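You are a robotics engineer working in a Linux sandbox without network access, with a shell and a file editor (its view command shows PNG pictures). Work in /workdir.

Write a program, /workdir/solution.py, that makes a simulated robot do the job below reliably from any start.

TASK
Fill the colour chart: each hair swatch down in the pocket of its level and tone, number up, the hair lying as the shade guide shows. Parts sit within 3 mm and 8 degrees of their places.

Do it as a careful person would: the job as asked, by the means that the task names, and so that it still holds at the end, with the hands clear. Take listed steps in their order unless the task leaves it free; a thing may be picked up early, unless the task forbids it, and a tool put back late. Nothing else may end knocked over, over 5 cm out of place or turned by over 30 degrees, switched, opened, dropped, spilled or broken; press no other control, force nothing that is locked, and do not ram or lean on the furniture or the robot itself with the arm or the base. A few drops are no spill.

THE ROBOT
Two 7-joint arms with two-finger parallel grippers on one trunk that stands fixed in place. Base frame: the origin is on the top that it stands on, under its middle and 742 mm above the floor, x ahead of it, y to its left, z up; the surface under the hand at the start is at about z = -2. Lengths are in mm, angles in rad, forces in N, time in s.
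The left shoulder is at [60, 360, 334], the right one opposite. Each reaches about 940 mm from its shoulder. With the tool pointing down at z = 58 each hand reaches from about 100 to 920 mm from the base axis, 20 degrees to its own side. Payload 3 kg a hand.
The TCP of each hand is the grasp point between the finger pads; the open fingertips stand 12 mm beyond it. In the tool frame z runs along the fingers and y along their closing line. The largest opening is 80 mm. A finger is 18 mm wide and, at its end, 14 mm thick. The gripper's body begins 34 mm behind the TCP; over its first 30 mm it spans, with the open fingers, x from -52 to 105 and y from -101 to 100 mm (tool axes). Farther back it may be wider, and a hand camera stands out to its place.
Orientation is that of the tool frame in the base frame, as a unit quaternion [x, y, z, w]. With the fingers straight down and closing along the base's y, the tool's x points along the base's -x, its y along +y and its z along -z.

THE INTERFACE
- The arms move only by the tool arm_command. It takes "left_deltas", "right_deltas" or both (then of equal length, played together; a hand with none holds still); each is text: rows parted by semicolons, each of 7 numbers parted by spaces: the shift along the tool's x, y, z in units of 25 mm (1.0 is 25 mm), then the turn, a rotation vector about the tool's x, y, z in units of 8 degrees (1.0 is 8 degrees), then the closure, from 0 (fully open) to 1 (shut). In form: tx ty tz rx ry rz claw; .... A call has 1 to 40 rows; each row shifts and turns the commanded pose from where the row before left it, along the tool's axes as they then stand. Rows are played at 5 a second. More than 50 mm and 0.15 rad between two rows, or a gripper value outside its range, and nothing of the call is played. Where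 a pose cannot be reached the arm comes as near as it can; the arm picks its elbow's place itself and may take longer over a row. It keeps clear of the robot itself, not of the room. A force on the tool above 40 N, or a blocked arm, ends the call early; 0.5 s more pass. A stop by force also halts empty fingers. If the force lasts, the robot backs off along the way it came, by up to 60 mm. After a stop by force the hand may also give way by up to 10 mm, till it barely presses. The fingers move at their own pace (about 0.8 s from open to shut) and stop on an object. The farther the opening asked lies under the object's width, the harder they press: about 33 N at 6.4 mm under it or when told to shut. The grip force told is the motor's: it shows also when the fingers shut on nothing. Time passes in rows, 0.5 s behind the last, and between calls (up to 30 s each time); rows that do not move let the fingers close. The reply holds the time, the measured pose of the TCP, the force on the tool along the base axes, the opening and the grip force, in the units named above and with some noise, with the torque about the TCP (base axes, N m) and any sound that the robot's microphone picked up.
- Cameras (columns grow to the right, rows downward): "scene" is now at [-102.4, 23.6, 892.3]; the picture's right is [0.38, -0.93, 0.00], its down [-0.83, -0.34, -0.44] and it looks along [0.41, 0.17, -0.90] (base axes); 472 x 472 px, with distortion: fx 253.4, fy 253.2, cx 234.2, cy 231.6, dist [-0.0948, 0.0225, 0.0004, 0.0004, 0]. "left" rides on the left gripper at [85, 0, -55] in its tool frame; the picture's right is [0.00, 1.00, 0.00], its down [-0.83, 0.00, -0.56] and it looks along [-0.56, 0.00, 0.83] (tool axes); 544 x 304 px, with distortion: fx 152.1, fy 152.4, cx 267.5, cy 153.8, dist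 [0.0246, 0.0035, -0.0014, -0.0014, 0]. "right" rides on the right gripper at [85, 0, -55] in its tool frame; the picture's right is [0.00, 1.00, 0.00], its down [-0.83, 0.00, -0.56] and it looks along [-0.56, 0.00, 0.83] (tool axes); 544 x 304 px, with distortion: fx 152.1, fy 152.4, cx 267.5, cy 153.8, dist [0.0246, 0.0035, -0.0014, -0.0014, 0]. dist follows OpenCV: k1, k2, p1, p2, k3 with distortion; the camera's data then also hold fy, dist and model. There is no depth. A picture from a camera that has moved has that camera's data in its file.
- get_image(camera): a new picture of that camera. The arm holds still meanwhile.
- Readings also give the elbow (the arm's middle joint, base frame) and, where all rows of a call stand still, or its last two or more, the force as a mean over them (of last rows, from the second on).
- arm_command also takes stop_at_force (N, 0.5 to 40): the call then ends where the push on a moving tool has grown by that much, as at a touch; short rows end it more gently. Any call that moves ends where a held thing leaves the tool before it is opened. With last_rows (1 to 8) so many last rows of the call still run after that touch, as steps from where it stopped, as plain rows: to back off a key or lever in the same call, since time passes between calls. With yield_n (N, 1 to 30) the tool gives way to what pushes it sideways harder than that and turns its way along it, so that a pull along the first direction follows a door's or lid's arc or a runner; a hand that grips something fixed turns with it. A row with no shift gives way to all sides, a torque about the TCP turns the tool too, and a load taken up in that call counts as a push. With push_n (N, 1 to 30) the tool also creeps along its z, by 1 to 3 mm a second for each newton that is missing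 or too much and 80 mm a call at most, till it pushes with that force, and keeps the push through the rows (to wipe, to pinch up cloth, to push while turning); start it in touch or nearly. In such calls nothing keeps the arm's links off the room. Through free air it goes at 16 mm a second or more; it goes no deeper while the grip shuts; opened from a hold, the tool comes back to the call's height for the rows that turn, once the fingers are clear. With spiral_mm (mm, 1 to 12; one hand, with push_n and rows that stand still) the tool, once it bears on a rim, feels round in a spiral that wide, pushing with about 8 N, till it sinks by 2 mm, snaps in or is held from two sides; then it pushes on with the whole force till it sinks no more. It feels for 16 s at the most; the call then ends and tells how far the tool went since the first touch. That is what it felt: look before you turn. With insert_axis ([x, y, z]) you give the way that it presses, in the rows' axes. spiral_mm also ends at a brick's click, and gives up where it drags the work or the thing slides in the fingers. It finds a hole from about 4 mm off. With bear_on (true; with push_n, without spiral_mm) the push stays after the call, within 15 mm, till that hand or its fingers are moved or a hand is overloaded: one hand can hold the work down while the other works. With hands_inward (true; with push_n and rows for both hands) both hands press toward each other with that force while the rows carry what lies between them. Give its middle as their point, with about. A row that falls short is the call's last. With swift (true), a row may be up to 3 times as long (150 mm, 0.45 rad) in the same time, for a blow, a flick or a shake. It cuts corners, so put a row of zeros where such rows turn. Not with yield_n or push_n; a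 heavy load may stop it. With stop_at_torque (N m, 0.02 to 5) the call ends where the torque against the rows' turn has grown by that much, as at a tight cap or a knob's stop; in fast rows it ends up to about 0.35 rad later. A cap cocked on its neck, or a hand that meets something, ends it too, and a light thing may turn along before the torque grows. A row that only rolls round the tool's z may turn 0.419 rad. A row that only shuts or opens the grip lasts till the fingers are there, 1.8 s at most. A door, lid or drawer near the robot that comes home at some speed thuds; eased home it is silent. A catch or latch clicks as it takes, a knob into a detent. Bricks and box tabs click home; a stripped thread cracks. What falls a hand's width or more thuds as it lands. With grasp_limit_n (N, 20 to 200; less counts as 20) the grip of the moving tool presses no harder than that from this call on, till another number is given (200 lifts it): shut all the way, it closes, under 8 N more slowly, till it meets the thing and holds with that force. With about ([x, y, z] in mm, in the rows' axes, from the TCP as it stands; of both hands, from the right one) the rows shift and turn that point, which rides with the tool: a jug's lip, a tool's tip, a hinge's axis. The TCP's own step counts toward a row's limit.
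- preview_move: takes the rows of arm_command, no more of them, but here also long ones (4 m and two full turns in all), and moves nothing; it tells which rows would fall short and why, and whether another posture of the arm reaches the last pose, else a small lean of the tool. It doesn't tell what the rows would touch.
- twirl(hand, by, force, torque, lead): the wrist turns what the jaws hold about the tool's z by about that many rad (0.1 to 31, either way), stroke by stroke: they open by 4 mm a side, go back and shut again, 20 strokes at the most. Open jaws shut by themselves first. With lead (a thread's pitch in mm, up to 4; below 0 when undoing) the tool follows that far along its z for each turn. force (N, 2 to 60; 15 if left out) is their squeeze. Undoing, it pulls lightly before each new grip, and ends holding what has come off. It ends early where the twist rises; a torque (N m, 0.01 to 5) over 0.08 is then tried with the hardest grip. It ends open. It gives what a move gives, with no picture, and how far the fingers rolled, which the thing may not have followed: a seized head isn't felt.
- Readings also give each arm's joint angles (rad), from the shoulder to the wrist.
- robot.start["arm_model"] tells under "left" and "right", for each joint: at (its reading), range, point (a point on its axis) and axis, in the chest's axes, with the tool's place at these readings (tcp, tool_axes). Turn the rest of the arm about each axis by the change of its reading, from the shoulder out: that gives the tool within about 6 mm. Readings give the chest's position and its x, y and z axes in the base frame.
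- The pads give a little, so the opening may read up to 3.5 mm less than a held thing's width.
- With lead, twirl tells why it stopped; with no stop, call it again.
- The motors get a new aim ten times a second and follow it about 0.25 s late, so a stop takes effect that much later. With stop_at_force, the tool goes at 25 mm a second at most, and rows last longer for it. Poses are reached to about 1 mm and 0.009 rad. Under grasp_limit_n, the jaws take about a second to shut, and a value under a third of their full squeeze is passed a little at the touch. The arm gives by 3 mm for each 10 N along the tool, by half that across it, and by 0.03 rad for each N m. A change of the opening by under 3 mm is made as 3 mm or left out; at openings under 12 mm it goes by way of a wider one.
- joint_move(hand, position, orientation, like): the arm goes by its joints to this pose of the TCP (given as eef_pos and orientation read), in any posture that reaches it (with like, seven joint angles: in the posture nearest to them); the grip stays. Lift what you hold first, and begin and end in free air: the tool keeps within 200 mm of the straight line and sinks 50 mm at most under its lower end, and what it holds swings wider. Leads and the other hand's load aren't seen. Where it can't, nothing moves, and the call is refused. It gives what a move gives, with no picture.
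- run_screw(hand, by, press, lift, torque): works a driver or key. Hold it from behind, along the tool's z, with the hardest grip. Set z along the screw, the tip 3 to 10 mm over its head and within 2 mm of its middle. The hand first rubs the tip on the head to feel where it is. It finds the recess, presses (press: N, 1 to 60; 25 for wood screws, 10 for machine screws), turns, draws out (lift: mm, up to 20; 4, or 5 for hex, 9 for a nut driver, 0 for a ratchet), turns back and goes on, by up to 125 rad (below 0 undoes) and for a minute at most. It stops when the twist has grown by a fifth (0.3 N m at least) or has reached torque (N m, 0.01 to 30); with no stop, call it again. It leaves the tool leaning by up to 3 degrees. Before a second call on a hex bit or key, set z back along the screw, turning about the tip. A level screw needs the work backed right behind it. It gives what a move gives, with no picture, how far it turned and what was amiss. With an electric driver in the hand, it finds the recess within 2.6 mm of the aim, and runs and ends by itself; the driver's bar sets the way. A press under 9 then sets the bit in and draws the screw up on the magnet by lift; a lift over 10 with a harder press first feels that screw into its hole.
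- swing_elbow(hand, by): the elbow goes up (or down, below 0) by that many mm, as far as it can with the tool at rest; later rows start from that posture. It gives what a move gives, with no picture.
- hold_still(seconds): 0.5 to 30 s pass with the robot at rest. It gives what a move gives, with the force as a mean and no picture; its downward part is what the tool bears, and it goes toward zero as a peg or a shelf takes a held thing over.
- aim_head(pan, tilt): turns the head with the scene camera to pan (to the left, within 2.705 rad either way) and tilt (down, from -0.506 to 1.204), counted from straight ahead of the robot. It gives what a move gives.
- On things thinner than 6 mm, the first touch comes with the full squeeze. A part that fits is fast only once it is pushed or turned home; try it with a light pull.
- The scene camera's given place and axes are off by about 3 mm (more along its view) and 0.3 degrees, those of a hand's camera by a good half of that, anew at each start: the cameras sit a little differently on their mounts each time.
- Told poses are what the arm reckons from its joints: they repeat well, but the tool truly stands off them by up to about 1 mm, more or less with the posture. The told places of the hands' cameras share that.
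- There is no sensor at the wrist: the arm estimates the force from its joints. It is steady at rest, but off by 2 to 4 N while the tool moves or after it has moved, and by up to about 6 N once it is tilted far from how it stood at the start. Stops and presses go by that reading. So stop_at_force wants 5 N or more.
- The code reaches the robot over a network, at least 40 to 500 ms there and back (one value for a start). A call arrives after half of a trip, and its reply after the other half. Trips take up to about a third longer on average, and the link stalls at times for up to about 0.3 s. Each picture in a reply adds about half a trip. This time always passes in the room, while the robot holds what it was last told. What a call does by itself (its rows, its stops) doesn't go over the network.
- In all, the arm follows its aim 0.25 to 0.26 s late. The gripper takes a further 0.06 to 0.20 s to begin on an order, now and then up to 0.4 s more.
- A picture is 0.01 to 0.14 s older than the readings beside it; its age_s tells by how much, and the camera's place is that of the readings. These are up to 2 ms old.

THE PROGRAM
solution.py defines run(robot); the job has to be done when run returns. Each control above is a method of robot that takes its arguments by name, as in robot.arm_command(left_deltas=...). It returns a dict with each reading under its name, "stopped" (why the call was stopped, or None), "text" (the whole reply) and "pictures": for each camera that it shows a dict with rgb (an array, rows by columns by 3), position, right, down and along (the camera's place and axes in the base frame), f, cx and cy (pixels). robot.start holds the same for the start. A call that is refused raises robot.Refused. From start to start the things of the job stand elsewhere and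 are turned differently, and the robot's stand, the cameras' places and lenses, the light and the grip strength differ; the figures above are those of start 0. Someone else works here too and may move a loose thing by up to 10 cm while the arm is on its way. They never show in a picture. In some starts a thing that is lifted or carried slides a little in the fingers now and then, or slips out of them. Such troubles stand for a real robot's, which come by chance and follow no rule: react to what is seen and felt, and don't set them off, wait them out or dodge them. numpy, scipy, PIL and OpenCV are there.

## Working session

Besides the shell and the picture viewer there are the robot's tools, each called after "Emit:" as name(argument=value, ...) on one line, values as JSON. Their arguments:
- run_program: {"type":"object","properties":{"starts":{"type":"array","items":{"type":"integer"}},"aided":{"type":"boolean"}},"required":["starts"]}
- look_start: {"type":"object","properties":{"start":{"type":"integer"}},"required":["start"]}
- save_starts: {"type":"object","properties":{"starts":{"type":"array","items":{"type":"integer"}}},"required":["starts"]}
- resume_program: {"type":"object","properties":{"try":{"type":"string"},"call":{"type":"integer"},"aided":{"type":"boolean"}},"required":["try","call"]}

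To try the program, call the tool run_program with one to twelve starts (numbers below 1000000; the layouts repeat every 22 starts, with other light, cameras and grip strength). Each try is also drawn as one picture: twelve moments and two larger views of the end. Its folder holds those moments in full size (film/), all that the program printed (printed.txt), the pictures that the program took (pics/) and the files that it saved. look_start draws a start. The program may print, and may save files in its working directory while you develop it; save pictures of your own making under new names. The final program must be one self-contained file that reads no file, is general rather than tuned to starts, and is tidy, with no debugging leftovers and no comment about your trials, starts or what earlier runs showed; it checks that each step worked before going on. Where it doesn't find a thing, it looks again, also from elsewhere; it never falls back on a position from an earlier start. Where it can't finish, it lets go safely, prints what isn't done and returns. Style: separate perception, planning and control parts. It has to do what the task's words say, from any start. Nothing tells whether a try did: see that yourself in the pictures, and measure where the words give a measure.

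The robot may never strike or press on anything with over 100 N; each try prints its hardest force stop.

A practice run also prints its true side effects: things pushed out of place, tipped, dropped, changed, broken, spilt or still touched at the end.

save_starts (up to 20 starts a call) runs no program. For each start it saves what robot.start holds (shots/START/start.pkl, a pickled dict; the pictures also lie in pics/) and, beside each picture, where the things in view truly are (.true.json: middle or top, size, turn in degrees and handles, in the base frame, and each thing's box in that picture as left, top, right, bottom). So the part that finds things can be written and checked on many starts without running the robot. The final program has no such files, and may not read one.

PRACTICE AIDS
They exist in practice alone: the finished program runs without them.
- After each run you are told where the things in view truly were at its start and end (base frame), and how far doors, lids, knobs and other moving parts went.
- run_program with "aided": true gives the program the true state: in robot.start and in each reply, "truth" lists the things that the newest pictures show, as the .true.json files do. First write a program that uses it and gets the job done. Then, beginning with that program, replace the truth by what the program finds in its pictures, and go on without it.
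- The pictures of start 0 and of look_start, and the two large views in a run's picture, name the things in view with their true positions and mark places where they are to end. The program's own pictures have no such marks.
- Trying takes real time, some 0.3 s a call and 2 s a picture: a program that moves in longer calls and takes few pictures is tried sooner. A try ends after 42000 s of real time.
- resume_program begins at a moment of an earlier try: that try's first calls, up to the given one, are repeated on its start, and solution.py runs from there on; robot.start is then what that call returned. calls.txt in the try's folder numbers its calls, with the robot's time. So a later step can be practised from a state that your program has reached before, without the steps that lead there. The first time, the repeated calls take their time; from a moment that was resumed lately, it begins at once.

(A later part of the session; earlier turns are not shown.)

View /tmp/m2661.png

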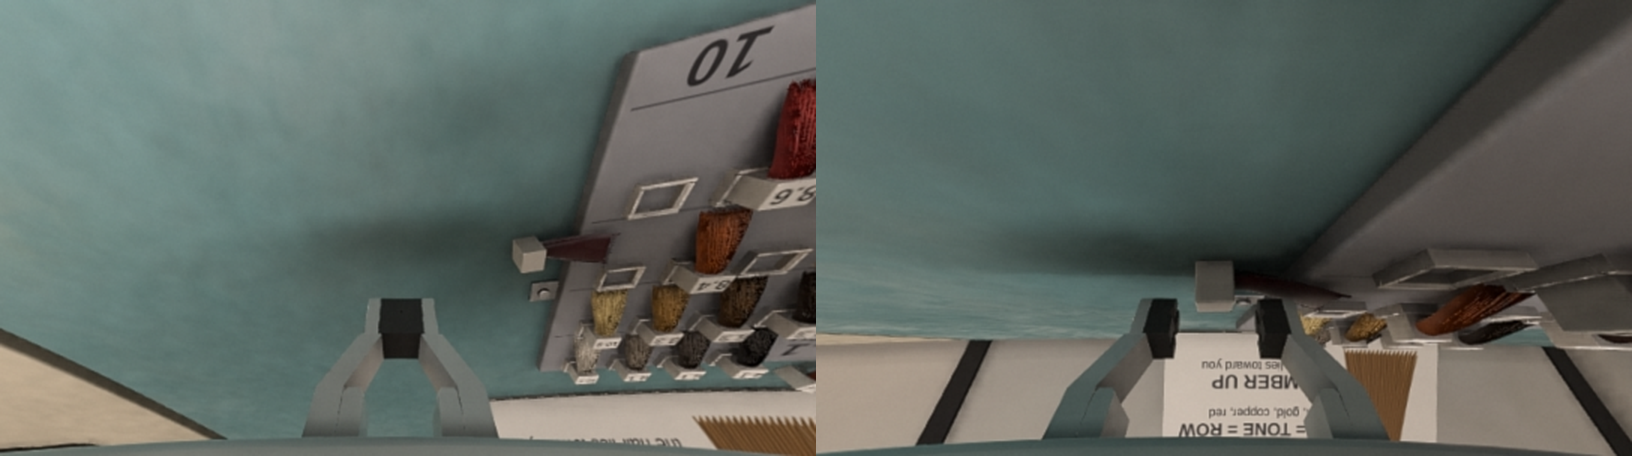

